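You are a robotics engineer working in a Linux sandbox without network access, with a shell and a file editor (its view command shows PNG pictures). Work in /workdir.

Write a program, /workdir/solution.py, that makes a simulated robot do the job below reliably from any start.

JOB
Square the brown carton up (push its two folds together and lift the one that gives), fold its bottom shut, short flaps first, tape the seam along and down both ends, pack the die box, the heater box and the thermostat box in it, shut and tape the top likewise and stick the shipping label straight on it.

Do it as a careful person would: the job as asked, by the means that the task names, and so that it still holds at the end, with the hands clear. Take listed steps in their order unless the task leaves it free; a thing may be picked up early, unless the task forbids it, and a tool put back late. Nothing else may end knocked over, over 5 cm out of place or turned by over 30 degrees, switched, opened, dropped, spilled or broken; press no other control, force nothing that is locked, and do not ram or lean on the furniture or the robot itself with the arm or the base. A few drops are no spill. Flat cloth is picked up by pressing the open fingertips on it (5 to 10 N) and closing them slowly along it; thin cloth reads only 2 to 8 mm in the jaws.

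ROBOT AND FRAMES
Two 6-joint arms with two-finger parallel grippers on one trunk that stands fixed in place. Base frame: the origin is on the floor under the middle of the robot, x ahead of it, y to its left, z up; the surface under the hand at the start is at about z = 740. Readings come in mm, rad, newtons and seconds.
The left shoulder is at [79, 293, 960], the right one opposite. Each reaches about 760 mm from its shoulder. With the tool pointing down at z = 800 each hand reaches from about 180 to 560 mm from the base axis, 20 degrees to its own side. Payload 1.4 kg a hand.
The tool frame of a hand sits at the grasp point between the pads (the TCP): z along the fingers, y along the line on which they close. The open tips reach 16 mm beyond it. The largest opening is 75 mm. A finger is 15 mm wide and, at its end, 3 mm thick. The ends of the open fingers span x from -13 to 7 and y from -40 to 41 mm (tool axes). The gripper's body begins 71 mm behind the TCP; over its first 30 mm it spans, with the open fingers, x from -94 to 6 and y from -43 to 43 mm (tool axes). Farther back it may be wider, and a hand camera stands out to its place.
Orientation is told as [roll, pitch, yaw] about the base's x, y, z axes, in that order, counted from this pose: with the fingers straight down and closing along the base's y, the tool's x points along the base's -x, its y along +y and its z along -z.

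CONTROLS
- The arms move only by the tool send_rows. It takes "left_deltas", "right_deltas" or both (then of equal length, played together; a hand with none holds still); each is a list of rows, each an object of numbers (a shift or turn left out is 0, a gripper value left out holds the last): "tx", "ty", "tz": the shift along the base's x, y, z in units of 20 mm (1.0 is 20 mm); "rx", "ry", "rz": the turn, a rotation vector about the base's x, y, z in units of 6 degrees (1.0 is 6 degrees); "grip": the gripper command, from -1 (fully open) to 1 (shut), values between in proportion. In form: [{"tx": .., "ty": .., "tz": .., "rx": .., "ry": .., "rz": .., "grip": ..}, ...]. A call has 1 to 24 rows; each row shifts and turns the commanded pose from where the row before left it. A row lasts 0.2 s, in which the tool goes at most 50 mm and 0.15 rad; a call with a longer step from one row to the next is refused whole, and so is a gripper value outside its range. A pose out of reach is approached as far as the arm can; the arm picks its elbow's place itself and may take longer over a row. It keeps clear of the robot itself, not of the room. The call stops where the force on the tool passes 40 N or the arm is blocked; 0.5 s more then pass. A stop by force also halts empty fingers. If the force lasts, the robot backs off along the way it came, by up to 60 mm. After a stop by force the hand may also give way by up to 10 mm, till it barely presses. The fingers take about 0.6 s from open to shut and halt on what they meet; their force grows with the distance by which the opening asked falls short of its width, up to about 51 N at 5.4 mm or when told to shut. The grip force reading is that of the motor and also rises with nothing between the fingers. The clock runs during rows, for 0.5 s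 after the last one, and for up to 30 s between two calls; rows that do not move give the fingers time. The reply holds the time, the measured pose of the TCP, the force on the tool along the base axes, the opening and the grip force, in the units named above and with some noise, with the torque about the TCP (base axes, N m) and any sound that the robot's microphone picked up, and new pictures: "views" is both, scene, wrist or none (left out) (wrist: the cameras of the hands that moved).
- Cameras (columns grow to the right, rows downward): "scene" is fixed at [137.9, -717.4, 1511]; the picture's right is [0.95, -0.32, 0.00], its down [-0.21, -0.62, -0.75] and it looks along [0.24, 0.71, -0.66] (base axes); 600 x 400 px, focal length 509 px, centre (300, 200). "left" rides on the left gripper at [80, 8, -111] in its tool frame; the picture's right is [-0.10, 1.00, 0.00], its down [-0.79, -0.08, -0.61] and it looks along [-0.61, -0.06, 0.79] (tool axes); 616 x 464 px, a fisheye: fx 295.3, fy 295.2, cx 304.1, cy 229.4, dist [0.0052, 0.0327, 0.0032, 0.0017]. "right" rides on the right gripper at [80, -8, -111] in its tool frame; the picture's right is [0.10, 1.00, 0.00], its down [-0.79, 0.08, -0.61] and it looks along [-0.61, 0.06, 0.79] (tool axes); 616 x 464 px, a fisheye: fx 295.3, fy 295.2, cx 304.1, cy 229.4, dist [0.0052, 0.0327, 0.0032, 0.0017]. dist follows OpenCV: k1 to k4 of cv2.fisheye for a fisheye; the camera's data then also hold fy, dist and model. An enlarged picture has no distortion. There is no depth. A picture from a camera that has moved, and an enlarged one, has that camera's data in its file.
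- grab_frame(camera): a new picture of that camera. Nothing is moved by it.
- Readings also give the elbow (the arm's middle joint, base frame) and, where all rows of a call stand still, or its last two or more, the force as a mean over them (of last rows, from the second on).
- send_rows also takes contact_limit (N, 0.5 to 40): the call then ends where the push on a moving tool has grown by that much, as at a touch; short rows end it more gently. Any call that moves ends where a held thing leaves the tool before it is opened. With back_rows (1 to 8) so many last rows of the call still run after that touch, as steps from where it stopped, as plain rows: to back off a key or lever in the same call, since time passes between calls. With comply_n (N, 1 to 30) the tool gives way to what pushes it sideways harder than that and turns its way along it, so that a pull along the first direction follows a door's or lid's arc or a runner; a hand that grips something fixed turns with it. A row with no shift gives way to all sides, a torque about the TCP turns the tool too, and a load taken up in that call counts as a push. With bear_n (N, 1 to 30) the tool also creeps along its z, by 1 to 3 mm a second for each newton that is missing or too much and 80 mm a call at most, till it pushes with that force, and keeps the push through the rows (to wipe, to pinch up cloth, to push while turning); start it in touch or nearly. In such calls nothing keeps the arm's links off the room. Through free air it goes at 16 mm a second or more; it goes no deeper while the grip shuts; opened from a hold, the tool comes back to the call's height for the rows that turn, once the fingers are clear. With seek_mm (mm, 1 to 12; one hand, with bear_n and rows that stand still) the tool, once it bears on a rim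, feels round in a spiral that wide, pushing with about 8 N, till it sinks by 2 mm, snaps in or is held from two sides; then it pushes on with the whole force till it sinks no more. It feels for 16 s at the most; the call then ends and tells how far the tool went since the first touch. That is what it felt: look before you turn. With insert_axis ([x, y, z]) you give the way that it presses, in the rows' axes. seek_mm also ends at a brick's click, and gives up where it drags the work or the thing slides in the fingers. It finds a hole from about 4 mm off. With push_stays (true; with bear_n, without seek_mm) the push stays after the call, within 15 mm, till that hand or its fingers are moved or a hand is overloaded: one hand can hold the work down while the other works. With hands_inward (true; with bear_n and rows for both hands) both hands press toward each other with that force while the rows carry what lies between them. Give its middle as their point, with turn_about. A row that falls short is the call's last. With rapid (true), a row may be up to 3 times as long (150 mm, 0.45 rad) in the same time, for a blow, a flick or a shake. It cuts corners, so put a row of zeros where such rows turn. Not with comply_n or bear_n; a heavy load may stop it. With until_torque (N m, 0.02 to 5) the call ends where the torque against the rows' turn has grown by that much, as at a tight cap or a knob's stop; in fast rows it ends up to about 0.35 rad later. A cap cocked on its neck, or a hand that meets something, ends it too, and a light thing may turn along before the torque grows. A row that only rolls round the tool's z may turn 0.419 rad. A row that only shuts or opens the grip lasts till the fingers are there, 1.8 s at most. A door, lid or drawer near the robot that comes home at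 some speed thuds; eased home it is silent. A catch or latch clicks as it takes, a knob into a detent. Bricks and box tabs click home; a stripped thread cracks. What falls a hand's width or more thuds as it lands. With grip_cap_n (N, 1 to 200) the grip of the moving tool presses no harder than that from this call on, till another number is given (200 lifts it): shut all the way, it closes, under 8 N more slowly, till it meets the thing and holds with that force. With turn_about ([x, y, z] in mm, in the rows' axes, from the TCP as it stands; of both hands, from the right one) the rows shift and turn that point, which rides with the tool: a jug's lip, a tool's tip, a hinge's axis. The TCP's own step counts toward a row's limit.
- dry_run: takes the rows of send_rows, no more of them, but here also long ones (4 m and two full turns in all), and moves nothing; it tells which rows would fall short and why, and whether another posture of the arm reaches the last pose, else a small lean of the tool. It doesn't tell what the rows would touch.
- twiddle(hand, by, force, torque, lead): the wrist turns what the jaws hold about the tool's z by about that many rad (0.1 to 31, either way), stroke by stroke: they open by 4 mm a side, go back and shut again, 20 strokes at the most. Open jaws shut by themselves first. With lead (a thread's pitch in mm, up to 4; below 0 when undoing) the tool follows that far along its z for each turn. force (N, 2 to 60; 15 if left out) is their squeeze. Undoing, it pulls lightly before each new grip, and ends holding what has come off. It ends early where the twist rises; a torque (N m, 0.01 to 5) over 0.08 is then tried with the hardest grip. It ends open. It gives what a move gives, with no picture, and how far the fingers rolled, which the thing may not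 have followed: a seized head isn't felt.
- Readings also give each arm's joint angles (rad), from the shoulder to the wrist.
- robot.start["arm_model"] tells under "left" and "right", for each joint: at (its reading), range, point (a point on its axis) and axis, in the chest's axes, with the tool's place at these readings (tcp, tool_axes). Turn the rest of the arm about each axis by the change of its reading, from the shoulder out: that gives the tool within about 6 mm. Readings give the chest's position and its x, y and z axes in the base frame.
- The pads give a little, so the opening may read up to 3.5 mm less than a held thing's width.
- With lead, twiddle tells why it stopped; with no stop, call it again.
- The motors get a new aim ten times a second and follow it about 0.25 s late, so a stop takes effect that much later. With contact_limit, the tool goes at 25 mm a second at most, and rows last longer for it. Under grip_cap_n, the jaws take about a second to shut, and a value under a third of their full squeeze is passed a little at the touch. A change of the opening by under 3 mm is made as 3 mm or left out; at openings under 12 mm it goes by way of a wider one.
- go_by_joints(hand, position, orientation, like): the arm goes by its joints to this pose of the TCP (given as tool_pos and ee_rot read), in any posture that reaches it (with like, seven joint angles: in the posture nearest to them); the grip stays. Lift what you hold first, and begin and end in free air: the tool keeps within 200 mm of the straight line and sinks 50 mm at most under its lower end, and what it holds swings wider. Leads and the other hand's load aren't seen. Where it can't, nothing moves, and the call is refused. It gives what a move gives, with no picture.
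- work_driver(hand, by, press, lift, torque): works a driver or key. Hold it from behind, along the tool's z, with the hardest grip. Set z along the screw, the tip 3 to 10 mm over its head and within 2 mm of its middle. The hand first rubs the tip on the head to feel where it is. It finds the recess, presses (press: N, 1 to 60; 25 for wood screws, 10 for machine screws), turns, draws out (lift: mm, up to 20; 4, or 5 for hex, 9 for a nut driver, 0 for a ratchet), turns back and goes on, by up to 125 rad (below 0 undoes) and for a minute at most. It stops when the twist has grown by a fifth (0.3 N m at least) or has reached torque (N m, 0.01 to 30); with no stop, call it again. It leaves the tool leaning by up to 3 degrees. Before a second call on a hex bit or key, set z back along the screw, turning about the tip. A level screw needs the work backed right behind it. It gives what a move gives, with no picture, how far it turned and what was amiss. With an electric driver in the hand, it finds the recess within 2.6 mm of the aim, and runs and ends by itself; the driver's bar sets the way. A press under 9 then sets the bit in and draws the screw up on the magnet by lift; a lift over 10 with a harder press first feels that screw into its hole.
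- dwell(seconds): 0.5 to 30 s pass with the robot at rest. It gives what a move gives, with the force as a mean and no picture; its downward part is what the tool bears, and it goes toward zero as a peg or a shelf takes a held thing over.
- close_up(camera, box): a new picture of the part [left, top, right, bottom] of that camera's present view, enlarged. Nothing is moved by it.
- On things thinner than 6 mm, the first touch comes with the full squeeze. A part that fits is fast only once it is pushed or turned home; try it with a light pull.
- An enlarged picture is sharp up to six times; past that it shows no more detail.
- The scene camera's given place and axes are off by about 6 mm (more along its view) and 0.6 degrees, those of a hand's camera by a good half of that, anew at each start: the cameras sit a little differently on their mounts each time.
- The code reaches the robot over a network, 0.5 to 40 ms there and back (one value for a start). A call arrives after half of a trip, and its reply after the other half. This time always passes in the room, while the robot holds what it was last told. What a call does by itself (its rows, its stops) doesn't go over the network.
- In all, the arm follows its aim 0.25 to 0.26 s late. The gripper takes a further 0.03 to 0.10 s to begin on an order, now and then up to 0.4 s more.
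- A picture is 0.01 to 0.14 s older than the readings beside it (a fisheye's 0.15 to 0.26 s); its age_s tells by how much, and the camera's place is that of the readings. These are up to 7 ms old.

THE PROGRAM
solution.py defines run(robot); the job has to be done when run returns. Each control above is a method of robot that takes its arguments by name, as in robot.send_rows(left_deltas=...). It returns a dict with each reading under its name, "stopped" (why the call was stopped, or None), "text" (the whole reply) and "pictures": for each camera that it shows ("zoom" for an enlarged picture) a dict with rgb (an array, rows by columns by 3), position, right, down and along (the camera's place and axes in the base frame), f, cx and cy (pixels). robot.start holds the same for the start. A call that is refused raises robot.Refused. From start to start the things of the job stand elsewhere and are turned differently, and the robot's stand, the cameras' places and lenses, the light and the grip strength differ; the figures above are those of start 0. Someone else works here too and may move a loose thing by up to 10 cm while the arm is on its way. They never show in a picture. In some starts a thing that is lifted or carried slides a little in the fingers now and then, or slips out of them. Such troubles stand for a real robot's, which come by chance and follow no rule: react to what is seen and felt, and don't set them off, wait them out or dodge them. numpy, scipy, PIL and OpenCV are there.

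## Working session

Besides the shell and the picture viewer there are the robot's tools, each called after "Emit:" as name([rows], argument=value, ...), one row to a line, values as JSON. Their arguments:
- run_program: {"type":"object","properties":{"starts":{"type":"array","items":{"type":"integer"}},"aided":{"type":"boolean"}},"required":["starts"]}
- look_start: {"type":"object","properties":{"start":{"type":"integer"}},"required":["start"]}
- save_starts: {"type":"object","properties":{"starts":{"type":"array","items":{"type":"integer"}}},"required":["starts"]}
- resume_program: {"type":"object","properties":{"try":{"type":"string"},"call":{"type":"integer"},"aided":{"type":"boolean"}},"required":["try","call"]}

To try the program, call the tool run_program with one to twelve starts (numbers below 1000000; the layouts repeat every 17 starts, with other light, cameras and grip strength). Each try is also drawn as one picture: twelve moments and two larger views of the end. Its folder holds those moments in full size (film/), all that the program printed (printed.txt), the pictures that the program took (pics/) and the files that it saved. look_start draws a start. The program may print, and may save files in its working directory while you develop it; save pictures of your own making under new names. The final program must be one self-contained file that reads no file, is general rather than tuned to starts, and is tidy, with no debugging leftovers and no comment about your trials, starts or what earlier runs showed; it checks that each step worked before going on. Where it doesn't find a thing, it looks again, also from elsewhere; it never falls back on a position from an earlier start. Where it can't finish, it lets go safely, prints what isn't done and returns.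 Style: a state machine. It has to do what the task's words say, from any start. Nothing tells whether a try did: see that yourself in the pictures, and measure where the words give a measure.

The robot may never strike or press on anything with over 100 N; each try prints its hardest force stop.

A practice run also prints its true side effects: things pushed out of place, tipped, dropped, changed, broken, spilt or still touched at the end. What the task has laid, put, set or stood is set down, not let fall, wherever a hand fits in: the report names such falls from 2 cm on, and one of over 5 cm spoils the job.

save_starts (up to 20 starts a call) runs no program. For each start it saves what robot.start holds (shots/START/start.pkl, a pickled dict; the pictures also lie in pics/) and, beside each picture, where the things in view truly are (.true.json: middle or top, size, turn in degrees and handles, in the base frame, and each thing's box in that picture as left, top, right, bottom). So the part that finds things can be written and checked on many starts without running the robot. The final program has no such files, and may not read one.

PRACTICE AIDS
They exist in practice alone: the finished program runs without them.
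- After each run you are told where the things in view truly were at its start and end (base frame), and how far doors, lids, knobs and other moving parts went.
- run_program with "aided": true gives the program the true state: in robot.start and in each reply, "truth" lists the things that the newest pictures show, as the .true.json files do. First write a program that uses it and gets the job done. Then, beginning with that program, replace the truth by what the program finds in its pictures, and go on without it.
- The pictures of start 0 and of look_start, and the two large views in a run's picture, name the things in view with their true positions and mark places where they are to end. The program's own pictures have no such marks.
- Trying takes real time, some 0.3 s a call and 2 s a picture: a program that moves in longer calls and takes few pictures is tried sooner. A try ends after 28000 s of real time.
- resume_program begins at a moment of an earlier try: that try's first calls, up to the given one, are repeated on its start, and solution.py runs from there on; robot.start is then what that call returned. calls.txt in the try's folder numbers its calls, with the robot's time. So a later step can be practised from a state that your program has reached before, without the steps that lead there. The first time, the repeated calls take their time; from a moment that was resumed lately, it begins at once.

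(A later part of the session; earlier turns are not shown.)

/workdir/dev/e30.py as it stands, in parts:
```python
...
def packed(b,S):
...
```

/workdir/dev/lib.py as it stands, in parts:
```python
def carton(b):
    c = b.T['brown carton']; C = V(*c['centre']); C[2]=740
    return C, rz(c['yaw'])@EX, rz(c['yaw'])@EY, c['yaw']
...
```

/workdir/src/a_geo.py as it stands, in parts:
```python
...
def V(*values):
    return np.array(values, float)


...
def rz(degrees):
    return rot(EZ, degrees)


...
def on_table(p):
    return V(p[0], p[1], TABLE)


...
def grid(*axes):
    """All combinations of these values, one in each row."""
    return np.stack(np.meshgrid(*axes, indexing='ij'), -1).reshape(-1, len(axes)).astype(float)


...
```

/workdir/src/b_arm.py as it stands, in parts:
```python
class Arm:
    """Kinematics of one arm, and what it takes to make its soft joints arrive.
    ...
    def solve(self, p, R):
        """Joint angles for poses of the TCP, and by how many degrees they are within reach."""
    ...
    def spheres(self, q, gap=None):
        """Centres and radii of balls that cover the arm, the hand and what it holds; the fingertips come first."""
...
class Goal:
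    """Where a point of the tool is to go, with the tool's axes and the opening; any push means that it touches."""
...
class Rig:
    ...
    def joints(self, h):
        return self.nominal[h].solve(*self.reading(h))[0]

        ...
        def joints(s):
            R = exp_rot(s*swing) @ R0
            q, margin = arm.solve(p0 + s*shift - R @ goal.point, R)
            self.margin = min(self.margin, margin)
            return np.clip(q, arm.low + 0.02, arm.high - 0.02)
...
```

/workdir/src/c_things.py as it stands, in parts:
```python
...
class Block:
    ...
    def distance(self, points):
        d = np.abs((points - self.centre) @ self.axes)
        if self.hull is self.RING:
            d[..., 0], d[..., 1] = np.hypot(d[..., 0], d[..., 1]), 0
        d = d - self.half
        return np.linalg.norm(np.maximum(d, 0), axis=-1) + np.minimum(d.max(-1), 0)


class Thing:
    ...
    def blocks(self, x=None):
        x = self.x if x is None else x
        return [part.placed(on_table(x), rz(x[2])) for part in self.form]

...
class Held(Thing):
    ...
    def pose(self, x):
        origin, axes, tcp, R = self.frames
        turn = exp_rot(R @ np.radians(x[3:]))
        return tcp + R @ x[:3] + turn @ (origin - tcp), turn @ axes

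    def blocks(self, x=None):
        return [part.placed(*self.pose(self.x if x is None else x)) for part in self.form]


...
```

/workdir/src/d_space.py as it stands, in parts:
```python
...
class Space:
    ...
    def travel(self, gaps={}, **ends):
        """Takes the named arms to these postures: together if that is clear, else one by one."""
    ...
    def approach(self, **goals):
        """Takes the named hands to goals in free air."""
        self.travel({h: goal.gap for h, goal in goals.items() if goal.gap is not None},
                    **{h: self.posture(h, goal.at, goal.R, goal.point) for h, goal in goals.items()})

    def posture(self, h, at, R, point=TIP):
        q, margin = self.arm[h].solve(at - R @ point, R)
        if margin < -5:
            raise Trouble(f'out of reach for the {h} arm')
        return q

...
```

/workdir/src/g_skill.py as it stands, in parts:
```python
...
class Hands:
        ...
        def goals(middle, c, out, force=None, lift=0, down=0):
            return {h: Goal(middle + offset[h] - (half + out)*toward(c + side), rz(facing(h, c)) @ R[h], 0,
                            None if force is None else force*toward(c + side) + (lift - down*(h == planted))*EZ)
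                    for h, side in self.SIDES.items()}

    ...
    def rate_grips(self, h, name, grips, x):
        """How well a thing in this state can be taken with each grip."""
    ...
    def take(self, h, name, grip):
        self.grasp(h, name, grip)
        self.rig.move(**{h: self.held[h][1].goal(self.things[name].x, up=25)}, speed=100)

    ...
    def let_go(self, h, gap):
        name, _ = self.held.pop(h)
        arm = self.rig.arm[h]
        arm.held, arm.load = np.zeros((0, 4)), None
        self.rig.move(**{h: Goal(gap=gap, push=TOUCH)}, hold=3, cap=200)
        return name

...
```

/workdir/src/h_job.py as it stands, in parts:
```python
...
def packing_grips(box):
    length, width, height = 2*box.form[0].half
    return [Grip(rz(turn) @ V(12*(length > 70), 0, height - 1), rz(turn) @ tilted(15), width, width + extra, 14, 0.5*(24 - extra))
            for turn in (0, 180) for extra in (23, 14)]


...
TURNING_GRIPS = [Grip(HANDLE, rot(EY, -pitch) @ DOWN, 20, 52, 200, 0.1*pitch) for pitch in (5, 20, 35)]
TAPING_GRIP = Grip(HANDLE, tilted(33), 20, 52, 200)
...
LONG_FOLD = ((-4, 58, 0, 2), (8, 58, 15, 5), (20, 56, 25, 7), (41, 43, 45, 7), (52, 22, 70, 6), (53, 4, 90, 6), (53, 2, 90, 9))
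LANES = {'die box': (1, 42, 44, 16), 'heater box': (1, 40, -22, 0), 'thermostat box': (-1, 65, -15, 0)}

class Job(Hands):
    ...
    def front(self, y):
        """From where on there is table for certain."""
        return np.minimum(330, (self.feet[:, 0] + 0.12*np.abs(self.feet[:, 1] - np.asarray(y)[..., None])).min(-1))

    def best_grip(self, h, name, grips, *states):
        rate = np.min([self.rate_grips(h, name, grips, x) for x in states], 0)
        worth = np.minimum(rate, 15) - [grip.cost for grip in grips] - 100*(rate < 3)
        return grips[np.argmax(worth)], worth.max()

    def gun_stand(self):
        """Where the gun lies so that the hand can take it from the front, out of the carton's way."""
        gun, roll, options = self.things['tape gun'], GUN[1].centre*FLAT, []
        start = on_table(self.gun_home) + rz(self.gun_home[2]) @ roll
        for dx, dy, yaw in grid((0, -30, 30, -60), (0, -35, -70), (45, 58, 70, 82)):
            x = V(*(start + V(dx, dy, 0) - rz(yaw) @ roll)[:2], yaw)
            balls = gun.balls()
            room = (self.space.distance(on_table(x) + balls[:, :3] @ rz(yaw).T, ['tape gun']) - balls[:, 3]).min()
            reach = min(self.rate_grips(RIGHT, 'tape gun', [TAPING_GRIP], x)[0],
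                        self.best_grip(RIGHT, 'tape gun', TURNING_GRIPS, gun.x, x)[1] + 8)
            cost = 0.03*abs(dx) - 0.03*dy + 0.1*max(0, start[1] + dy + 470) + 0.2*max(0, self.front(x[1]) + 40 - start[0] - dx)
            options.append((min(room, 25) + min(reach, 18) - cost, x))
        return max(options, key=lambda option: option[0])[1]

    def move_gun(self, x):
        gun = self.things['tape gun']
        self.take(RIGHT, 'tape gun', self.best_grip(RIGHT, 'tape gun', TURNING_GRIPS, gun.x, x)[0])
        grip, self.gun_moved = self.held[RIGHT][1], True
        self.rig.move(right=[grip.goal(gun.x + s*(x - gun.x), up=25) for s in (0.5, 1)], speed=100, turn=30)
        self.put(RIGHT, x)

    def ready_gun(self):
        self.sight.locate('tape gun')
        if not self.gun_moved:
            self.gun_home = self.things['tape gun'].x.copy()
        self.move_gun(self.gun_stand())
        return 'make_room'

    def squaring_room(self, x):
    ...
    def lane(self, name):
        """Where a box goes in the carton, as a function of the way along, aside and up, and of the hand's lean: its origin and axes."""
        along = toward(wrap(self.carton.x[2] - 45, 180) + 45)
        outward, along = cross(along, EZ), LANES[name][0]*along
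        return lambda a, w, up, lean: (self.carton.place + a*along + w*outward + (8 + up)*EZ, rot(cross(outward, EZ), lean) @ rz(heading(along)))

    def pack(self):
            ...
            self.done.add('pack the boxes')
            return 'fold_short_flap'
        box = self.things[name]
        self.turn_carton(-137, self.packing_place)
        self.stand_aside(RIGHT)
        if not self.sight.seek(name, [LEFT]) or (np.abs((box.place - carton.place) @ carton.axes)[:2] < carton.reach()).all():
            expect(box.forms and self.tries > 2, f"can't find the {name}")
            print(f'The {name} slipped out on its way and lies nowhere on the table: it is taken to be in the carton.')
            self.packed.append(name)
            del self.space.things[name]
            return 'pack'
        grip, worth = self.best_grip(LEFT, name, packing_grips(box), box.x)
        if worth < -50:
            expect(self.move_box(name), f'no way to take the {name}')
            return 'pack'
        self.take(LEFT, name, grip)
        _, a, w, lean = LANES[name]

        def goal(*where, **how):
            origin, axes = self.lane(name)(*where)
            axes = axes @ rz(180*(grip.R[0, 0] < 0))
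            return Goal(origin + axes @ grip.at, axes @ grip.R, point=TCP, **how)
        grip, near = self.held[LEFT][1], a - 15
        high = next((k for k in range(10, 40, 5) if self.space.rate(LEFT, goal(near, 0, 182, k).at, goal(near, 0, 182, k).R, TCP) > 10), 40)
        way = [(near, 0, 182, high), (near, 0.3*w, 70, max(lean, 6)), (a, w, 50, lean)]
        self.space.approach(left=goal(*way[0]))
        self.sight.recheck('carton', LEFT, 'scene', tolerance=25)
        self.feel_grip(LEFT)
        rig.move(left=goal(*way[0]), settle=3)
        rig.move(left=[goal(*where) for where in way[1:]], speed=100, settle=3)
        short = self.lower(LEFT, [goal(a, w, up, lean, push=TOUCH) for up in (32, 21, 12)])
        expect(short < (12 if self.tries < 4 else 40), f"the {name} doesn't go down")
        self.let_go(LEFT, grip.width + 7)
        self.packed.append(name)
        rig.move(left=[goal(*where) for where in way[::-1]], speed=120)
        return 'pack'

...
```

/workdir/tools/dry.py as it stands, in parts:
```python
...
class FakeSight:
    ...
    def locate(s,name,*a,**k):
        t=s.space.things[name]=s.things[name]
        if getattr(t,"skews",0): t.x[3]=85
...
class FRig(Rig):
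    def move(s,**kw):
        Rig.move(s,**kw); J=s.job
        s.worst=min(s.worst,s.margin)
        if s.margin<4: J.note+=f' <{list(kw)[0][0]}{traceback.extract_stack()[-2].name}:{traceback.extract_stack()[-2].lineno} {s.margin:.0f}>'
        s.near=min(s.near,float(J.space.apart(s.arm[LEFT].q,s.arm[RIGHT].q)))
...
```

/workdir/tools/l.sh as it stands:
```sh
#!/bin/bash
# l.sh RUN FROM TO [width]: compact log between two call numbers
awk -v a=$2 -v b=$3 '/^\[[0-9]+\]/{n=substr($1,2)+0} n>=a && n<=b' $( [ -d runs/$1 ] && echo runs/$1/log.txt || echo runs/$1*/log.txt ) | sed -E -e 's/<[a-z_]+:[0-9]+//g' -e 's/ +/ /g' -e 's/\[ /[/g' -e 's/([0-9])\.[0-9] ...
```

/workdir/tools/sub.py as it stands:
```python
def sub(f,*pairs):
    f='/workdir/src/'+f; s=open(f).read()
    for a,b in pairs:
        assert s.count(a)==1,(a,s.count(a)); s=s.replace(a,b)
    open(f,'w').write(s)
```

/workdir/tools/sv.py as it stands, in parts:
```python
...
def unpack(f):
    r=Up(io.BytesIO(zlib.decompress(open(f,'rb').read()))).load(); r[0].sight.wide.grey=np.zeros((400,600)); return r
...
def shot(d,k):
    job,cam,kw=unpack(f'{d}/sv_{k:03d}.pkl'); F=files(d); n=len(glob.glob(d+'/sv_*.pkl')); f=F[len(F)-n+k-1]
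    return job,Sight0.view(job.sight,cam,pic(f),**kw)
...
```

View /tmp/m.png

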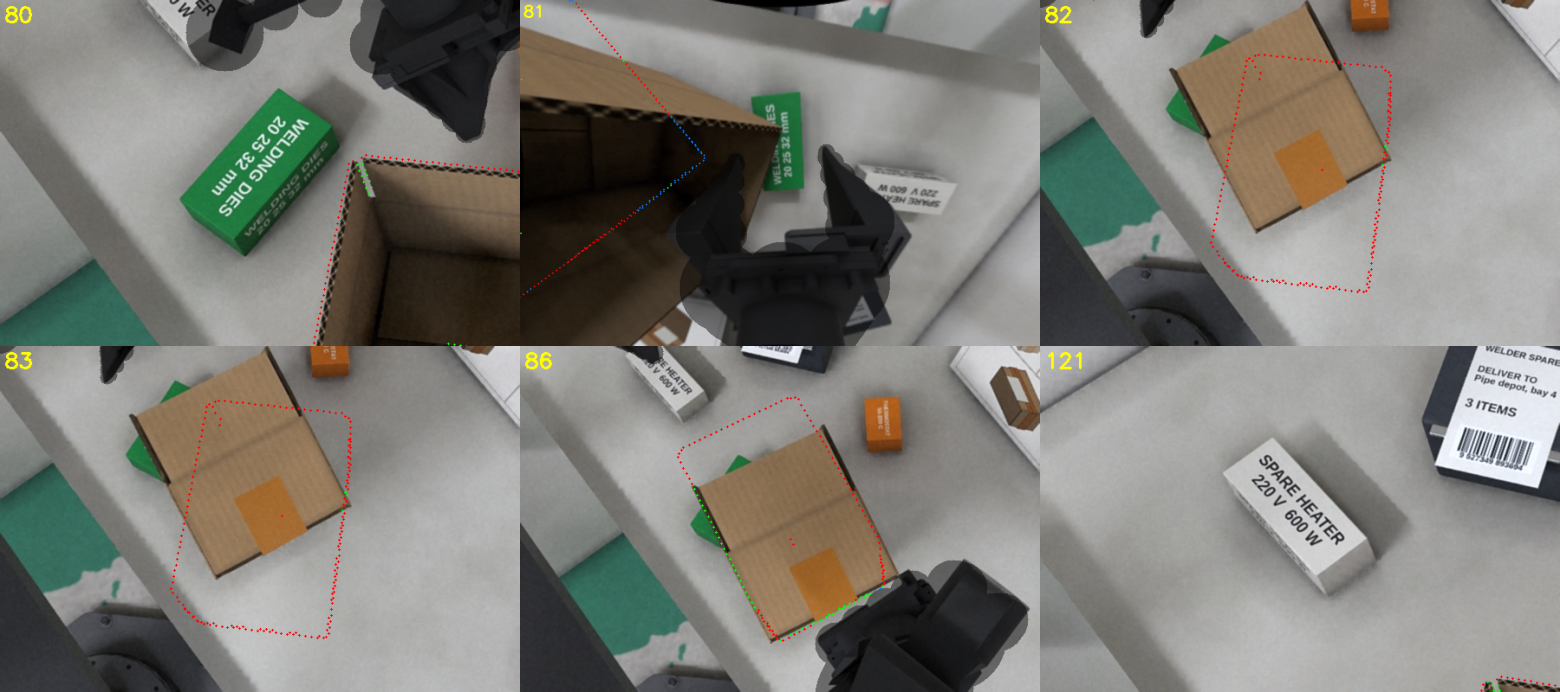

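```bash
cd /workdir && cat tools/sv.py; cat > /tmp/t8.py <<'EOF'
exec(open('/workdir/tools/sv.py').read())
job,v=shot('/workdir/runs/083_start8',10)
gun=job.things['tape gun']; job.gun_home=V(522,-559,26); gun.x=job.gun_home.copy()
print('front',job.front(-550), 'stand',job.gun_stand())
for x in grid((500,470,440,410,380),(-560,-530,-500),(45,58,70,82)):
    balls = gun.balls()
    room = (job.space.distance(on_table(x) + balls[:, :3] @ rz(x[2]).T, ['tape gun']) - balls[:, 3]).min()
    print(x, 'room %.0f'%room, 'tap %.0f'%job.rate_grips(RIGHT,'tape gun',[TAPING_GRIP],x)[0], 'turn %.0f'%job.best_grip(RIGHT,'tape gun',TURNING_GRIPS,gun.x,x)[1], end=' | ' if x[2]<80 else '\n')
EOF
python3 /tmp/t8.py; tools/l.sh 083_start2 444 462 170
```

```text
# exec this; then job,view=shot('runs/064_start7',k); draw(view,blocks,out)
import glob, json, os
from PIL import Image
exec(''.join(open(f).read() for f in sorted(glob.glob('/workdir/src/[a-y]_*.py')))+open('/workdir/src/dev.py').read())
ROBOT=None
def pic(f):
    d=json.load(open(f[:-4]+'.json')); d['rgb']=np.array(Image.open(f).convert('RGB')); return d
def unpack(f):
    r=Up(io.BytesIO(zlib.decompress(open(f,'rb').read()))).load(); r[0].sight.wide.grey=np.zeros((400,600)); return r
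def files(d): return [f for f in sorted(glob.glob(d+'/pics/*.png')) if not os.path.basename(f).startswith('000')]
def shot(d,k):
    job,cam,kw=unpack(f'{d}/sv_{k:03d}.pkl'); F=files(d); n=len(glob.glob(d+'/sv_*.pkl')); f=F[len(F)-n+k-1]
    return job,Sight0.view(job.sight,cam,pic(f),**kw)
def draw(view,blocks,out=None,paint=None):
    im=np.clip(view.rgb*170,0,255) if paint is None else np.dstack([np.clip(view.paint(paint),0,1)*255]*3)
    im=(im*(0.55+0.45*view.whole[...,None])).astype(np.uint8).copy()
    o=view.outline(blocks) if blocks else None
    if o is not None:
        a,b,sh,n,p=o; uv=view.project(np.vstack([k.corners() for k in blocks])); at=uv[a]+sh[:,None]*(uv[b]-uv[a])
        off,clear,sight=view.edges(at,n,p,5)
        for q,f,c,s in zip(at,off,clear,sight): cv2.circle(im,(round(q[0]),round(q[1])),1,(0,255,0) if c>0.3 and abs(f)<2.5 else (255,0,0) if s else (0,120,255),-1)
    if out: Image.fromarray(im).save(out)
    return im
def sheet(ims,out='/tmp/m.png',cols=3,w=520):
    ims=[cv2.resize(i,(w,w*2//3),interpolation=cv2.INTER_AREA) for i in ims]; ims+=[0*ims[0]]*(-len(ims)%cols)
    Image.fromarray(np.vstack([np.hstack(ims[i:i+cols]) for i in range(0,len(ims),cols)])).save(out)
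def log(*a): pass
front 330.0 stand [ 471.4 -567.    45. ]
[ 500. -560.   45.] room 82 tap -20 turn -103 | [ 500. -560.   58.] room 75 tap -77 turn -129 | [ 500. -560.   70.] room 72 tap -123 turn -137 | [ 500. -560.   82.] room 50 tap -164 turn -145
[ 500. -530.   45.] room 52 tap 14 turn 12 | [ 500. -530.   58.] room 45 tap -51 turn -120 | [ 500. -530.   70.] room 42 tap -99 turn -121 | [ 500. -530.   82.] room 34 tap -141 turn -129
[ 500. -500.   45.] room 22 tap 14 turn 12 | [ 500. -500.   58.] room 16 tap -27 turn 9 | [ 500. -500.   70.] room 13 tap -75 turn -120 | [ 500. -500.   82.] room 14 tap -118 turn -120
[ 470. -560.   45.] room 81 tap 6 turn 12 | [ 470. -560.   58.] room 76 tap -61 turn -120 | [ 470. -560.   70.] room 58 tap -107 turn -120 | [ 470. -560.   82.] room 27 tap -146 turn -121
[ 470. -530.   45.] room 52 tap 14 turn 12 | [ 470. -530.   58.] room 46 tap -36 turn 9 | [ 470. -530.   70.] room 36 tap -82 turn -120 | [ 470. -530.   82.] room 10 tap -122 turn -120
[ 470. -500.   45.] room 22 tap 14 turn 12 | [ 470. -500.   58.] room 16 tap 1 turn 12 | [ 470. -500.   70.] room 15 tap -57 turn 4 | [ 470. -500.   82.] room -2 tap -99 turn -120
[ 440. -560.   45.] room 81 tap 12 turn 12 | [ 440. -560.   58.] room 70 tap -47 turn 6 | [ 440. -560.   70.] room 41 tap -91 turn -120 | [ 440. -560.   82.] room 19 tap -130 turn -120
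[ 440. -530.   45.] room 51 tap 14 turn 12 | [ 440. -530.   58.] room 45 tap -21 turn 12 | [ 440. -530.   70.] room 15 tap -65 turn 3 | [ 440. -530.   82.] room -10 tap -105 turn -120
[ 440. -500.   45.] room 21 tap 14 turn 12 | [ 440. -500.   58.] room 18 tap 8 turn 12 | [ 440. -500.   70.] room -4 tap -40 turn 6 | [ 440. -500.   82.] room -12 tap -81 turn -105
[ 410. -560.   45.] room 81 tap 14 turn 12 | [ 410. -560.   58.] room 60 tap -34 turn 9 | [ 410. -560.   70.] room 37 tap -76 turn -102 | [ 410. -560.   82.] room 21 tap -114 turn -120
[ 410. -530.   45.] room 51 tap 14 turn 12 | [ 410. -530.   58.] room 31 tap -0 turn 12 | [ 410. -530.   70.] room 7 tap -50 turn -99 | [ 410. -530.   82.] room -9 tap -89 turn -110
[ 410. -500.   45.] room 21 tap 14 turn 12 | [ 410. -500.   58.] room 4 tap 12 turn 12 | [ 410. -500.   70.] room -12 tap -24 turn 3 | [ 410. -500.   82.] room -12 tap -64 turn -107
[ 380. -560.   45.] room 82 tap 14 turn 12 | [ 380. -560.   58.] room 59 tap -23 turn 6 | [ 380. -560.   70.] room 38 tap -63 turn -105 | [ 380. -560.   82.] room 19 tap -100 turn -115
[ 380. -530.   45.] room 52 tap 14 turn 12 | [ 380. -530.   58.] room 29 tap 4 turn 9 | [ 380. -530.   70.] room 8 tap -36 turn -102 | [ 380. -530.   82.] room -7 tap -74 turn -113
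[ 380. -500.   45.] room 22 tap 14 turn 12 | [ 380. -500.   58.] room -0 tap 14 turn 12 | [ 380. -500.   70.] room -12 tap -6 turn -99 | [ 380. -500.   82.] room -12 tap -48 turn -110
[444] t707 grasp:1423 | l [292 380 776] e[0 0 0] r0 F[0 0 1] g69
[445] t711 grasp:1424 | l [288 382 759] e[-1 0 -2] r0 F[1 -2 4] g45
[446] t712 take:1438 | l [292 381 803] e[0 1 3] r1 F[1 0 -1] g45
[447] t718 pack:1982 | l [356 -112 951] e[2 -2 2] r1 F[-4 3 -3] g45
[448] pic#106 left C[340,-26,792]y46t90 fb=90 kb=90 lb=90 lw=88
[449] pic#107 scene C[340,-26,792]y46t90 fb=90 kb=90 lb=90 lw=88
 RECHECK carton x=[394 -72 -133 92 0 0 0 0] err=[0 1 0] m0 s0 n237
[451] t720 pack:1985 | l [355 -105 960] e[0 0 -4] r0 F[0 -2 0] g45
[452] t721 pack:1985 | l [355 -105 963] e[0 0 -1] r0 F[3 -2 -1] g45
[454] t725 pack:1986 | l [337 -111 836] e[0 0 2] r0 F[-2 3 0] g45
[455] t726 lower:1464 | l [338 -111 815] e[0 -1 0] r1 F[-1 0 1] g45
[456] t727 lower:1464 | l [338 -112 805] e[0 -2 1] r1 F[0 1 1] g45
[457] t728 lower:1464 | l [338 -112 796] e[0 -1 1] r1 F[0 0 0] g45
[458] TEXT ['the left forearm leant on something, up to 11 N', 'stopped in row 4 (left hand): the arm was blocked (forearm on something outside); the commanded pose is no
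[458] t729 let_go:1474 | l [335 -114 778] e[0 0 0] r0 F[1 1 0] g53
TROUBLE the left hand was stopped: stopped in row 4 (left hand): the arm was blocked (forearm on something outside); the commanded pose is now the measured one ['pack:198
=== pack call 458 t729
[459] t732 back_off:1505 | l [334 -111 862] e[-1 3 -15] r1 F[-1 0 -2] g53 | r [293 -470 1264] e[2 -3 -1] r1 F[1 1 -1] g0
 REALIGN {'left'}
[461] pic#108 scene C[340,-26,792]y46t90 fb=90 kb=90 lb=90 lw=88 rb=90
 LOCATE carton x=[394 -72 -133 91 0 0 0 0] err=[0 1 1 ]
[462] t736 make_way:706 | l [614 275 1149] e[0 4 3] r1 F[2 0 2] g53
```

```bash
cd /workdir && cat src/c_things.py; cat > /tmp/t2.py <<'EOF'
exec(open('/workdir/tools/sv.py').read())
job,st=unpack('/workdir/runs/083_start2/ck_0458_pack.pkl')
rig=job.rig; q=rig.joints(LEFT); print(np.degrees(q), rig.pose(LEFT))
c,r=rig.arm[LEFT].spheres(q)
for name,t in job.space.things.items():
    d=np.min([b.distance(c) for b in t.blocks()],0)-r
    print(name,t.x,np.argsort(d)[:6],np.sort(d)[:6])
print(len(r)); print(np.c_[c,r][-16:], np.min([b.distance(c) for b in job.carton.blocks()],0)[-16:]-r[-16:])
print(rig.now['text'][-400:])
EOF
python3 /tmp/t2.py
```

```text
# ---------------------------------------------------------------- the things

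class Block:
    """A box, or a cylinder about its third axis; its paint tells how it looks."""
    RING = np.array([(cosd(a), sind(a), z) for a in range(0, 360, 18) for z in (-1, 1)])

    def __init__(self, centre, size, paint=None, axes=np.eye(3), hull=CORNERS):
        self.centre, self.half, self.paint, self.axes, self.hull = V(*centre), V(*size)/2, paint, axes, hull

    def corners(self):
        return self.centre + (self.hull*self.half) @ self.axes.T

    def placed(self, p, R):
        return Block(p + R @ self.centre, 2*self.half, self.paint, R @ self.axes, self.hull)

    def distance(self, points):
        d = np.abs((points - self.centre) @ self.axes)
        if self.hull is self.RING:
            d[..., 0], d[..., 1] = np.hypot(d[..., 0], d[..., 1]), 0
        d = d - self.half
        return np.linalg.norm(np.maximum(d, 0), axis=-1) + np.minimum(d.max(-1), 0)


class Thing:
    """Something that rests on the table. Its state x is its place, its heading and what else may vary, each with a doubt.

    Its form is a list of blocks; where that is in doubt, forms lists those it may have. It looks the same after a turn by period;
    enough is the share of its edges that a picture has to show."""

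    def __init__(self, form, period=360, enough=0.5, doubt=(15, 15, 10), weight=2.4):
        self.form, self.forms, self.period, self.enough, self.weight = form, [], period, enough, weight
        self.doubt, self.x = V(*doubt), np.zeros(len(doubt))

    @property
    def place(self):
        return on_table(self.x)

    @property
    def axes(self):
        return rz(self.x[2])

    def adopt(self, x):
        self.x = x

    def variants(self):
        return [(form, self.x) for form in self.forms or [self.form]]

    def blocks(self, x=None):
        x = self.x if x is None else x
        return [part.placed(on_table(x), rz(x[2])) for part in self.form]

    def corners(self, x=None):
        return np.vstack([block.corners() for block in self.blocks(x)])

    def balls(self):
        """Centres and radii of balls that fill it, in its own axes."""
        found = []
        for part in self.form:
            radius = min(part.half.min(), 15)
            if radius > 5:
                points = grid(*(np.linspace(radius - half, half - radius, math.ceil(half/radius - 0.3)) for half in part.half))
                points = part.centre + points @ part.axes.T
                found += [(*p, radius + 2) for p in points[part.distance(points) < 5 - radius]]
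        return np.array(found).reshape(-1, 4)


class Held(Thing):
    """Something in the fingers, with its origin and axes as they should be; x is its shift and turn in the tool's axes."""

    def __init__(self, form, origin, axes, tcp, R, doubt):
        super().__init__(form, doubt=doubt)
        self.frames = origin, axes, tcp, R

    def pose(self, x):
        origin, axes, tcp, R = self.frames
        turn = exp_rot(R @ np.radians(x[3:]))
        return tcp + R @ x[:3] + turn @ (origin - tcp), turn @ axes

    def blocks(self, x=None):
        return [part.placed(*self.pose(self.x if x is None else x)) for part in self.form]


class Form(collections.namedtuple('Form', 'lying lower_shut flaps')):
    """The carton lies or stands, and its lower end is shut or not; flaps are the upper ones' angles: short -x, +x, long -y, +y."""
    OPEN, SHUT = (0,)*4, (90,)*4

    def folded(self, angle, *flaps):
        return self._replace(flaps=tuple(angle if k in flaps else old for k, old in enumerate(self.flaps)))


class Carton(Thing):
    """The carton. x also holds the angle between its walls, and how far the upper flaps are off the angles of its form.

    Where it lies, the upper flaps are those at its own -y. Where the angle between the walls is in doubt, skews lists some."""
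    LONG, SHORT, WALL, FLAP, CARD = 200.0, 140.0, 101.0, 70.0, 4.0
    CREASES = 47, 47, 51, 51

    def __init__(self):
        super().__init__(Form(True, False, Form.OPEN), 180, 0.4, (15, 15, 10, 0, 0, 0, 0, 0))
        self.x[3], self.skews = 2.0, ()

    def variants(self):
        return [(form, np.concatenate([x[:3], [skew], x[4:]])) for form, x in super().variants() for skew in self.skews or [x[3]]]

    def adopt(self, x):
        self.x = x*(np.arange(len(x)) < 4)

    def middle(self, x=None):
        """The middle of the walls."""
        x = self.x if x is None else x
        if self.form.lying:
            return on_table(x) + (self.CARD + self.SHORT/2*abs(sind(x[3])))*EZ
        return on_table(x) + (52 if self.form.lower_shut else 121)*EZ

    @property
    def top(self):
        return self.middle() + 53*EZ

    @property
    def flat(self):
        return bool(self.form.lying and self.x[3] < 9)

    def reach(self):
        """Half its length and half its width on the table."""
        return V(170 if self.flat else 104, 121 if self.form.lying else 74)

    def crease(self, flap):
        """The middle of an upper flap's crease, and the way from there across the standing carton."""
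        inward = (1, -1)[flap % 2]*toward(self.x[2] + self.x[3]*(flap > 1))
        return self.middle() - ((self.LONG, self.SHORT)[flap > 1] + self.CARD)/2*inward + self.CREASES[flap]*EZ, inward

    def blocks(self, x=None):
        x = self.x if x is None else x
        slant, parts = toward(x[3]), []
        for k, (along, width, across, depth) in enumerate([(slant, self.SHORT, EX, self.LONG)]*2 + [(EX, self.LONG, slant, self.SHORT)]*2):
            side = (-1, 1)[k % 2]
            out = cross(along, EZ)*side*(1 if k < 2 else -1)
            middle = side*depth/2*across + self.CARD/2*out
            parts.append(Block(middle, (width + 4, self.CARD, self.WALL), 'card', np.column_stack([along, out, EZ])))
            upper = self.form.flaps[k] + x[4 + k]*(0 if self.form.flaps == Form.SHUT else 2 if 30 < self.form.flaps[k] < 70 else 1)
            for end, angle in ((1, upper), (-1, 90*self.form.lower_shut)):
                flap = cosd(angle)*end*EZ - sind(angle)*out
                parts.append(Block(middle + self.CREASES[k]*end*EZ + self.FLAP/2*flap, (width - 5, self.CARD, self.FLAP), 'card',
                                   np.column_stack([along, cross(flap, along), flap])))
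        R = rz(x[2]) @ rot(EX, 90) if self.form.lying else rz(x[2])
        return [part.placed(self.middle(x), R) for part in parts]


BOXES = {'heater box': ('white', 115, 46, 36), 'die box': ('green', 110, 52, 40), 'thermostat box': ('orange', 62, 46, 38)}
GUN = [Block((-86.7, -18.5, 29), (127, 20, 29), 'red'), Block((36.4, 9.2, 29), (106, 106, 48), 'orange', hull=Block.RING),
       Block((36.4, 9.2, 54), (74, 74, 1), 'hub', hull=Block.RING), Block((141, -50, 29), (25, 25, 52), 'dark', hull=Block.RING),
       Block((100, -35, 29), (80, 30, 48), None, rz(-20))]
TAPE = [GUN[1], Block((141, -50, 29), (25, 25, 48), 'orange', hull=Block.RING), Block((116, -30, 29), (83, 1, 48), 'orange', rz(-47))]
FEEDER = [Block((0, 30.3, 36.5), (119, 109, 73), 'dark'), Block((0, 0, 75), (76, 114, 0.2), 'white')]
LABEL = [Block((0, 0, 0), (76, 114, 0.2), 'pale')]
SHEET = [Block((0, 0, 0), (420, 306, 1)), Block((101, -95, 1), (97, 68, 1), 'card'),
         Block((-97, -101, 1), (92, 70, 1), 'card', hull=Block.RING), Block((-45, 0, 1), (84, 62, 1), 'card', hull=Block.RING)]
LEAFLET = [part.placed(V(0, -20, 132), rot(EX, 60)) for part in SHEET]
FINGER = np.array([(6, 0, 16), (6, 3, 16), (-7, 0, 16), (6, 0, -10), (-18, 0, -10), (6, 8, -10)], float)


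def box_forms(name):
    """A box as it stands, and as it may lie after a fall. The white one is known by its top and the print on that."""
    paint, a, b, c = BOXES[name]
    return [[Block((0, 0, z/2), (x, y, z), paint)] if paint != 'white' else
            [Block((0, 0, z/2), (x, y, z)), Block((0, 0, z), (x, y, 0.1), 'pale'), Block((0, 0, z), (x - 19, y - 16, 0.1), 'ink')]
            for x, y, z in ((a, b, c), (a, c, b), (b, c, a)) if z < 80]


def things_of_the_job():
    things = {'carton': Carton(), 'label feeder': Thing(FEEDER), 'tape gun': Thing(GUN)}
    return things | {name: Thing(box_forms(name)[0], 180, 0.65, weight=1.5) for name in reversed(BOXES)}


[46.1 56.5 67.7 51.8 73.  95.4] (array([ 338.1, -110.7,  793.3]), array([[-0.7, -0.7, -0.2],
       [-0.7,  0.7, -0.2],
       [ 0.3, -0. , -1. ]]))
carton [ 393.6  -71.6 -132.9   92.3    0.     0.     0.     0. ] [44 43 25 23 21 19] [0.1 1.5 4.1 4.4 4.7 5. ]
label feeder [ 460.5  336.3 -115.2] [27 34 19 55 56 41] [282.4 292.5 293.  299.9 302.9 303.2]
leaflet [ 720. -205. -105.] [18 44 26 20 12 22] [226.1 235.6 237.4 237.7 245.6 249.3]
tape gun [ 423.4 -510.3   42.7] [ 6 10  2 16 24  0] [297.6 297.9 298.2 299.3 300.7 300.7]
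57
[[ 396.2  -47.4  942.4   38. ]
 [ 427.1  -80.1  943.5   34. ]
 [ 434.2 -113.9  926.3   16. ]
 [ 460.4  -89.2  926.3   16. ]
 [ 433.5 -113.2  962.3   16. ]
 [ 459.7  -88.6  962.3   16. ]
 [ 395.   -46.  1016.4   42. ]
 [ 358.4   -7.2 1053.2   38. ]
 [ 321.8   31.6 1090.    38. ]
 [ 285.3   70.5 1126.9   45. ]
 [ 248.7  109.3 1163.7   50. ]
 [ 233.8  125.1 1107.7   48. ]
 [ 195.7  165.6 1072.1   40. ]
 [ 157.6  206.  1036.5   40. ]
 [ 119.5  246.5 1000.9   40. ]
 [  81.4  287.   965.3   45. ]] [ 24.7  16.    1.5   0.1  34.8  34.2  74.4 102.2 145.7 192.  244.9 215.2 241.7 273.3 314.5 357.3]
1.587, 0.777]
right_elbow: [3.1, -252.0, 1205.9]
left joints allow a turn about the tool's z of: [3.84, -0.349]
the left forearm leant on something, up to 11 N
chest position: [-0.1, -0.0, 959.9]
chest axes: [[1.0, 0.0, 0.0], [0.0, 1.0, 0.0], [0.0, 0.0, 1.0]]
stops so far: 1
stopped in row 4 (left hand): the arm was blocked (forearm on something outside); the commanded pose is now the measured one
```

```bash
cd /workdir && cat > /tmp/t2.py <<'EOF'
exec(open('/workdir/tools/sv.py').read())
job,st=unpack('/workdir/runs/083_start2/ck_0458_pack.pkl')
job.rig.arm[LEFT].held=np.zeros((0,4)); job.rig.arm[LEFT].offset*=0; job.rig.arm[LEFT].shift*=0
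for name,ws in (('thermostat box',(-20,-10,0,10,20)),('heater box',(-34,-28,-22,-16)),('die box',(36,40,44))):
  box=job.things[name]; grip=packing_grips(box)[0]; a=LANES[name][1]
  print(name)
  for w in ws:
    o=[]
    for lean in (-4,0,4,8,12,16,20):
        origin,axes=job.lane(name)(a,w,12,lean); axes=axes@rz(180*(grip.R[0,0]<0))
        q,m=job.rig.arm[LEFT].solve(origin+axes@grip.at,axes@grip.R)
        c,r=job.rig.arm[LEFT].spheres(q,grip.width+7)
        d=np.min([b.distance(c) for b in job.carton.blocks()],0)-r
        o.append('%2d: f%.0f b%.0f w%.0f m%.0f'%(lean,d[:Arm.FINGERS].min(),d[Arm.FINGERS:-16].min(),d[-16:].min(),m))
    print(w,' | '.join(o))
EOF
python3 /tmp/t2.py; sed -n 1,94p src/b_arm.py
```

```text
thermostat box
-20 -4: f3 b12 w-5 m24 |  0: f-2 b7 w6 m25 |  4: f-7 b-1 w11 m25 |  8: f-13 b-9 w2 m25 | 12: f-15 b-15 w-7 m25 | 16: f-12 b-25 w-12 m25 | 20: f-10 b-29 w-14 m25
-10 -4: f13 b12 w-5 m21 |  0: f8 b12 w1 m25 |  4: f3 b9 w11 m25 |  8: f-3 b1 w8 m25 | 12: f-9 b-7 w-2 m25 | 16: f-14 b-17 w-11 m25 | 20: f-15 b-29 w-16 m25
0 -4: f13 b13 w-1 m15 |  0: f18 b13 w0 m25 |  4: f13 b12 w6 m25 |  8: f7 b11 w15 m25 | 12: f1 b3 w5 m25 | 16: f-4 b-8 w-6 m25 | 20: f-9 b-19 w-15 m25
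10 -4: f3 b9 w-4 m5 |  0: f8 b13 w3 m21 |  4: f13 b12 w5 m25 |  8: f17 b11 w11 m25 | 12: f11 b9 w13 m25 | 16: f6 b2 w1 m25 | 20: f1 b-10 w-11 m25
20 -4: f-5 b1 w-4 m-17 |  0: f-2 b7 w0 m13 |  4: f3 b12 w6 m25 |  8: f9 b11 w9 m25 | 12: f14 b9 w14 m25 | 16: f16 b6 w9 m25 | 20: f11 b0 w-4 m25
heater box
-34 -4: f-11 b-0 w2 m22 |  0: f-14 b-7 w10 m30 |  4: f-10 b-15 w1 m38 |  8: f-8 b-17 w-7 m39 | 12: f-8 b-26 w-11 m39 | 16: f-6 b-32 w-12 m39 | 20: f-5 b-25 w-7 m39
-28 -4: f-5 b6 w-3 m20 |  0: f-10 b-1 w9 m29 |  4: f-15 b-9 w4 m37 |  8: f-12 b-16 w-4 m38 | 12: f-10 b-22 w-10 m39 | 16: f-9 b-29 w-13 m39 | 20: f-6 b-31 w-12 m39
-22 -4: f1 b6 w-9 m19 |  0: f-4 b5 w4 m27 |  4: f-9 b-3 w9 m36 |  8: f-15 b-11 w-1 m38 | 12: f-13 b-17 w-9 m38 | 16: f-12 b-28 w-14 m39 | 20: f-9 b-29 w-15 m39
-16 -4: f7 b6 w-11 m17 |  0: f2 b7 w-1 m26 |  4: f-3 b3 w11 m34 |  8: f-9 b-5 w3 m38 | 12: f-14 b-12 w-7 m38 | 16: f-15 b-23 w-14 m38 | 20: f-12 b-32 w-17 m39
die box
36 -4: f-0 b8 w-7 m-42 |  0: f-12 b-0 w-2 m-24 |  4: f-15 b-2 w2 m6 |  8: f-10 b5 w7 m22 | 12: f-5 b7 w10 m33 | 16: f1 b4 w13 m37 | 20: f6 b0 w10 m37
40 -4: f-0 b8 w-7 m-46 |  0: f-12 b-0 w-2 m-28 |  4: f-12 b-6 w2 m1 |  8: f-14 b1 w6 m19 | 12: f-9 b7 w10 m31 | 16: f-3 b4 w12 m37 | 20: f2 b0 w13 m37
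44 -4: f-0 b8 w-8 m-50 |  0: f-12 b-0 w-2 m-32 |  4: f-8 b-10 w2 m-8 |  8: f-14 b-3 w5 m16 | 12: f-13 b4 w10 m29 | 16: f-7 b4 w12 m37 | 20: f-2 b0 w16 m37
class Arm:
    """Kinematics of one arm, and what it takes to make its soft joints arrive.

    Joint angles are those of the motors; the true arm differs from them by offset, and is shifted as a whole."""
    UPPER, FORE, CRANK, WRIST, HAND = 264.0, math.hypot(245, 60), math.atan2(60, 245), 74.0, V(44, 0, 166.35)
    STIFFNESS = V(80, 80, 80, 10, 10, 10)
    FRICTION = V(6, 21, 19, 21, 17, 17)*1e-3
    TIPS, FINGERS, PALM, HAND_BALLS, LINKS = 8, 26, 36, 41, 16

    def __init__(self, hand, start):
        self.side = 1 if hand == LEFT else -1
        self.base = V(*start['chest position']) + V(60, 300*self.side, 0)
        self.low, self.high = np.delete(start['arm_model'][hand]['range'], 2, axis=0).T
        self.offset, self.shift = np.zeros(6), np.zeros(3)
        self.load, self.held, self.gap = None, np.zeros((0, 4)), 75.0
        self.sag, self.drag = np.zeros(6), self.FRICTION.copy()
        self.doubt = np.array([np.diag([10e-3, 0.3*f])**2 for f in self.FRICTION])

    def rest(self, q):
        """Takes this posture as both wanted and commanded."""
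        self.q = self.believed = self.seen = self.command = q
        self.lean, self.effort, self.trim = np.zeros((3, 6))

    def plane(self, azimuth):
        c, s = np.cos(azimuth)[..., None], np.sin(azimuth)[..., None]
        return c*EX + s*EY, c*EY - s*EX

    def chain(self, q):
        """Shoulder, elbow, knuckle, wrist and TCP, the tool's axes and the six joint axes."""
        q = (q + self.offset)[..., None]
        out, left = self.plane(-self.side*q[..., 0, 0])

        def link(angle):
            return np.sin(angle)*out + np.cos(angle)*EZ
        pitch = q[..., 1:4, :].sum(-2)
        shoulder = self.base + self.shift + 20*out
        elbow = shoulder + self.UPPER*link(q[..., 1, :])
        knuckle = elbow + self.FORE*link(q[..., 1, :] + q[..., 2, :] - self.CRANK)
        wrist = knuckle + self.WRIST*link(pitch)
        back = link(pitch + math.pi/2)
        z = np.sin(q[..., 4, :])*link(pitch) - self.side*np.cos(q[..., 4, :])*left
        x = np.cos(q[..., 5, :])*back - self.side*np.sin(q[..., 5, :])*cross(z, back)
        tcp = wrist + self.HAND[0]*x + self.HAND[2]*z
        axes = [-self.side*EZ + 0*z, left, left, left, -self.side*back, -self.side*z]
        return np.stack([shoulder, elbow, knuckle, wrist, tcp], -2), np.stack([x, cross(z, x), z], -1), np.stack(axes, -2)

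    def pose(self, q):
        points, R, _ = self.chain(q)
        return points[..., 4, :], R

    def solve(self, p, R):
        """Joint angles for poses of the TCP, and by how many degrees they are within reach."""
        x, z = R[..., 0], R[..., 2]
        wrist = p - R @ self.HAND - self.base - self.shift
        azimuth = np.arctan2(wrist[..., 1], wrist[..., 0])
        out, left = self.plane(azimuth)
        pitch = (np.arctan2(dot(z, out), z[..., 2]) + 1) % (2*math.pi) - 1
        back = np.cos(pitch)[..., None]*out - np.sin(pitch)[..., None]*EZ
        a, b = dot(wrist, out) - 20 - self.WRIST*np.sin(pitch), wrist[..., 2] - self.WRIST*np.cos(pitch)
        bend = np.arccos(np.clip((a*a + b*b - self.UPPER**2 - self.FORE**2)/(2*self.UPPER*self.FORE), -1, 1))
        lift = np.arctan2(a, b) - np.arctan2(self.FORE*np.sin(bend), self.UPPER + self.FORE*np.cos(bend))
        q = np.stack([-self.side*azimuth, lift, bend + self.CRANK, pitch - lift - bend - self.CRANK,
                      np.arccos(np.clip(-self.side*dot(z, left), -1, 1)),
                      -self.side*np.arctan2(dot(cross(back, x), z), dot(back, x))], -1) - self.offset
        return q, self.margin(q) - np.maximum(0, np.hypot(a, b) - self.UPPER - self.FORE)

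    def margin(self, q):
        """Degrees to the joints' ends, to the stretched elbow and to the wrist over the shoulder."""
        lift, bend, pitch = q[..., 1], q[..., 2] - self.CRANK, q[..., 1:4].sum(-1)
        reach = 20 + self.UPPER*np.sin(lift) + self.FORE*np.sin(lift + bend) + self.WRIST*np.sin(pitch)
        ends = np.degrees(np.minimum(q - self.low, self.high - q).min(-1))
        return np.minimum(np.minimum(ends, np.degrees(bend) - 15), (reach - 90)/3)

    def levers(self, q, point):
        """How a point of the tool moves with each joint."""
        points, R, axes = self.chain(q)
        return cross(axes, points[4] + R @ point - np.vstack([self.base, points[[0, 1, 2, 3, 3]]]))

    def windup(self, q, force, point):
        """How far the joints must be wound up to bear the load and exert this force at a point of the tool.

        It is kept short of the lag at which the robot takes the arm to be blocked."""
        torque = self.levers(q, point) @ force
        if self.load is not None:
            torque = torque + self.load[0]*self.levers(q, self.load[1])[:, 2]
        wound = torque/1000/self.STIFFNESS + self.trim
        return wound/max(1, norm(wound @ self.levers(q, TCP))/max(48, 6.8*norm(force)))

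    def aim(self, q, effort):
        """The posture to command so that the joints come to q."""
        self.lean = np.clip(self.lean + (q - self.believed)/0.004, -1, 1)
        self.q = self.believed = q
        self.effort = effort
        self.command = np.clip(q + self.sag + self.lean*self.drag + effort, self.low + 0.01, self.high - 0.01)
```

```bash
cd /workdir && cat > /tmp/e.py <<'EOF'
exec(open('tools/sub.py').read())
sub('d_space.py',
("""        self.travel({h: goal.gap for h, goal in goals.items() if goal.gap is not None},
                    **{h: self.posture(h, goal.at, goal.R, goal.point) for h, goal in goals.items()})
""","""        gaps = {h: goal.gap for h, goal in goals.items() if goal.gap is not None}
        wider = {h: Goal(gap=gaps.pop(h)) for h in list(gaps) if gaps[h] > self.arm[h].gap + 3}
        self.travel(gaps, **{h: self.posture(h, goal.at, goal.R, goal.point) for h, goal in goals.items()})
        if wider:
            self.rig.move(**wider, hold=1)
"""),
('"""Takes the named hands to goals in free air."""','"""Takes the named hands to goals in free air; the jaws shut on the way, but open only there."""'))
sub('h_job.py',
("grid((0, -30, 30, -60), (0, -35, -70), (45, 58, 70, 82))","grid((0, -30, 30, -60, -90), (0, -35, -70, 30), (37, 45, 58, 70, 82))"),
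("""            reach = min(self.rate_grips(RIGHT, 'tape gun', [TAPING_GRIP], x)[0],
""","""            reach = min(*(self.rate_grips(RIGHT, 'tape gun', [TAPING_GRIP], x + off)[0] for off in (V(12, -12, 4), V(-12, 12, -4))),
"""),
("0.03*abs(dx) - 0.03*dy + 0.1","0.03*(abs(dx) + abs(dy)) + 0.1"),
("""        self.sight.locate('tape gun')
        self.take(RIGHT, 'tape gun', TAPING_GRIP)
""","""        self.sight.locate('tape gun')
        if self.rate_grips(RIGHT, 'tape gun', [TAPING_GRIP], self.things['tape gun'].x)[0] < 1:
            self.move_gun(self.gun_stand())
            return 'tape_end'
        self.take(RIGHT, 'tape gun', TAPING_GRIP)
"""),
("'heater box': (1, 40, -22, 0), 'thermostat box': (-1, 65, -15, 0)","'heater box': (1, 40, -21, 2), 'thermostat box': (-1, 65, 3, 7)"),
("for up in (32, 21, 12)])","for up in (33, 22, 13)])"),
("""        self.let_go(LEFT, grip.width + 7)
        self.packed.append(name)
""","""        self.packed.append(name)
        self.let_go(LEFT, grip.width + 7)
"""))
EOF
python3 /tmp/e.py && python3 /tmp/t8.py | head -1 && cat tools/dry.py | head -40
```

```text
front 330.0 stand [ 497.1 -534.    37. ]
exec(open('/workdir/tools/lay.py').read().split("if __name__")[0]); exec(open('/workdir/tools/fake.py').read())
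import collections, traceback
from multiprocessing import Pool
cv2.setNumThreads(1)
class FakeSight:
    def __init__(s,rig,space): s.things=things_of_the_job(); s.space=space
    def locate(s,name,*a,**k):
        t=s.space.things[name]=s.things[name]
        if getattr(t,"skews",0): t.x[3]=85
    def recheck(s,*a,**k): pass
    def seek(s,name,*a): s.locate(name); return 1
    def check_hold(s,*a): return None
    def shows(s,v,p,pts): return p!='white' or len(pts)>100
    def measure(s,v,t): return t.x
    def __getattr__(s,n): return lambda *a,**k: None
    wide=type('W',(),dict(eye=V(138,-717,1511)))
Sight=FakeSight
def expect(c,o,r=None):
    if not c and ('no room' in o or 'no way' in o): raise Trouble(o)
class FRig(Rig):
    def move(s,**kw):
        Rig.move(s,**kw); J=s.job
        s.worst=min(s.worst,s.margin)
        if s.margin<4: J.note+=f' <{list(kw)[0][0]}{traceback.extract_stack()[-2].name}:{traceback.extract_stack()[-2].lineno} {s.margin:.0f}>'
        s.near=min(s.near,float(J.space.apart(s.arm[LEFT].q,s.arm[RIGHT].q)))
    def gap(s,h):
        g=Rig.gap(s,h); return s.want.get(h,0) if g<1 else g
    def joints(s,h): return s.arm[h].q if hasattr(s.arm[h],'q') else Rig.joints(s,h)
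def make(s,seed=None):
    rig=FRig(Fake(s)); rig.want={}; J=Job(rig); rig.job=J; J.tries=1; L=layout(s)
    if 'tape gun' not in L:
        L['tape gun']=things_of_the_job()['tape gun']; c=L['carton'].corners(); L['tape gun'].x=V(L['carton'].x[0]+30,c[:,1].min()-100,15)
    if 'leaflet' not in L: L['leaflet']=Thing(LEAFLET); L['leaflet'].x=V(max(690,L['carton'].corners()[:,0].max()+115),-170,-90)
    for n,t in L.items():
        if n in J.things: J.things[n].x=t.x; t=J.things[n]
        J.space.things[n]=t
    take=J.grasp
    def take2(h,name,grip):
        rig.want[h]=grip.width; J.note+=f' {name[:2]}(c{grip.cost:.0f})'*(name!='tape gun'); take(h,name,grip)
    let=J.let_go
```

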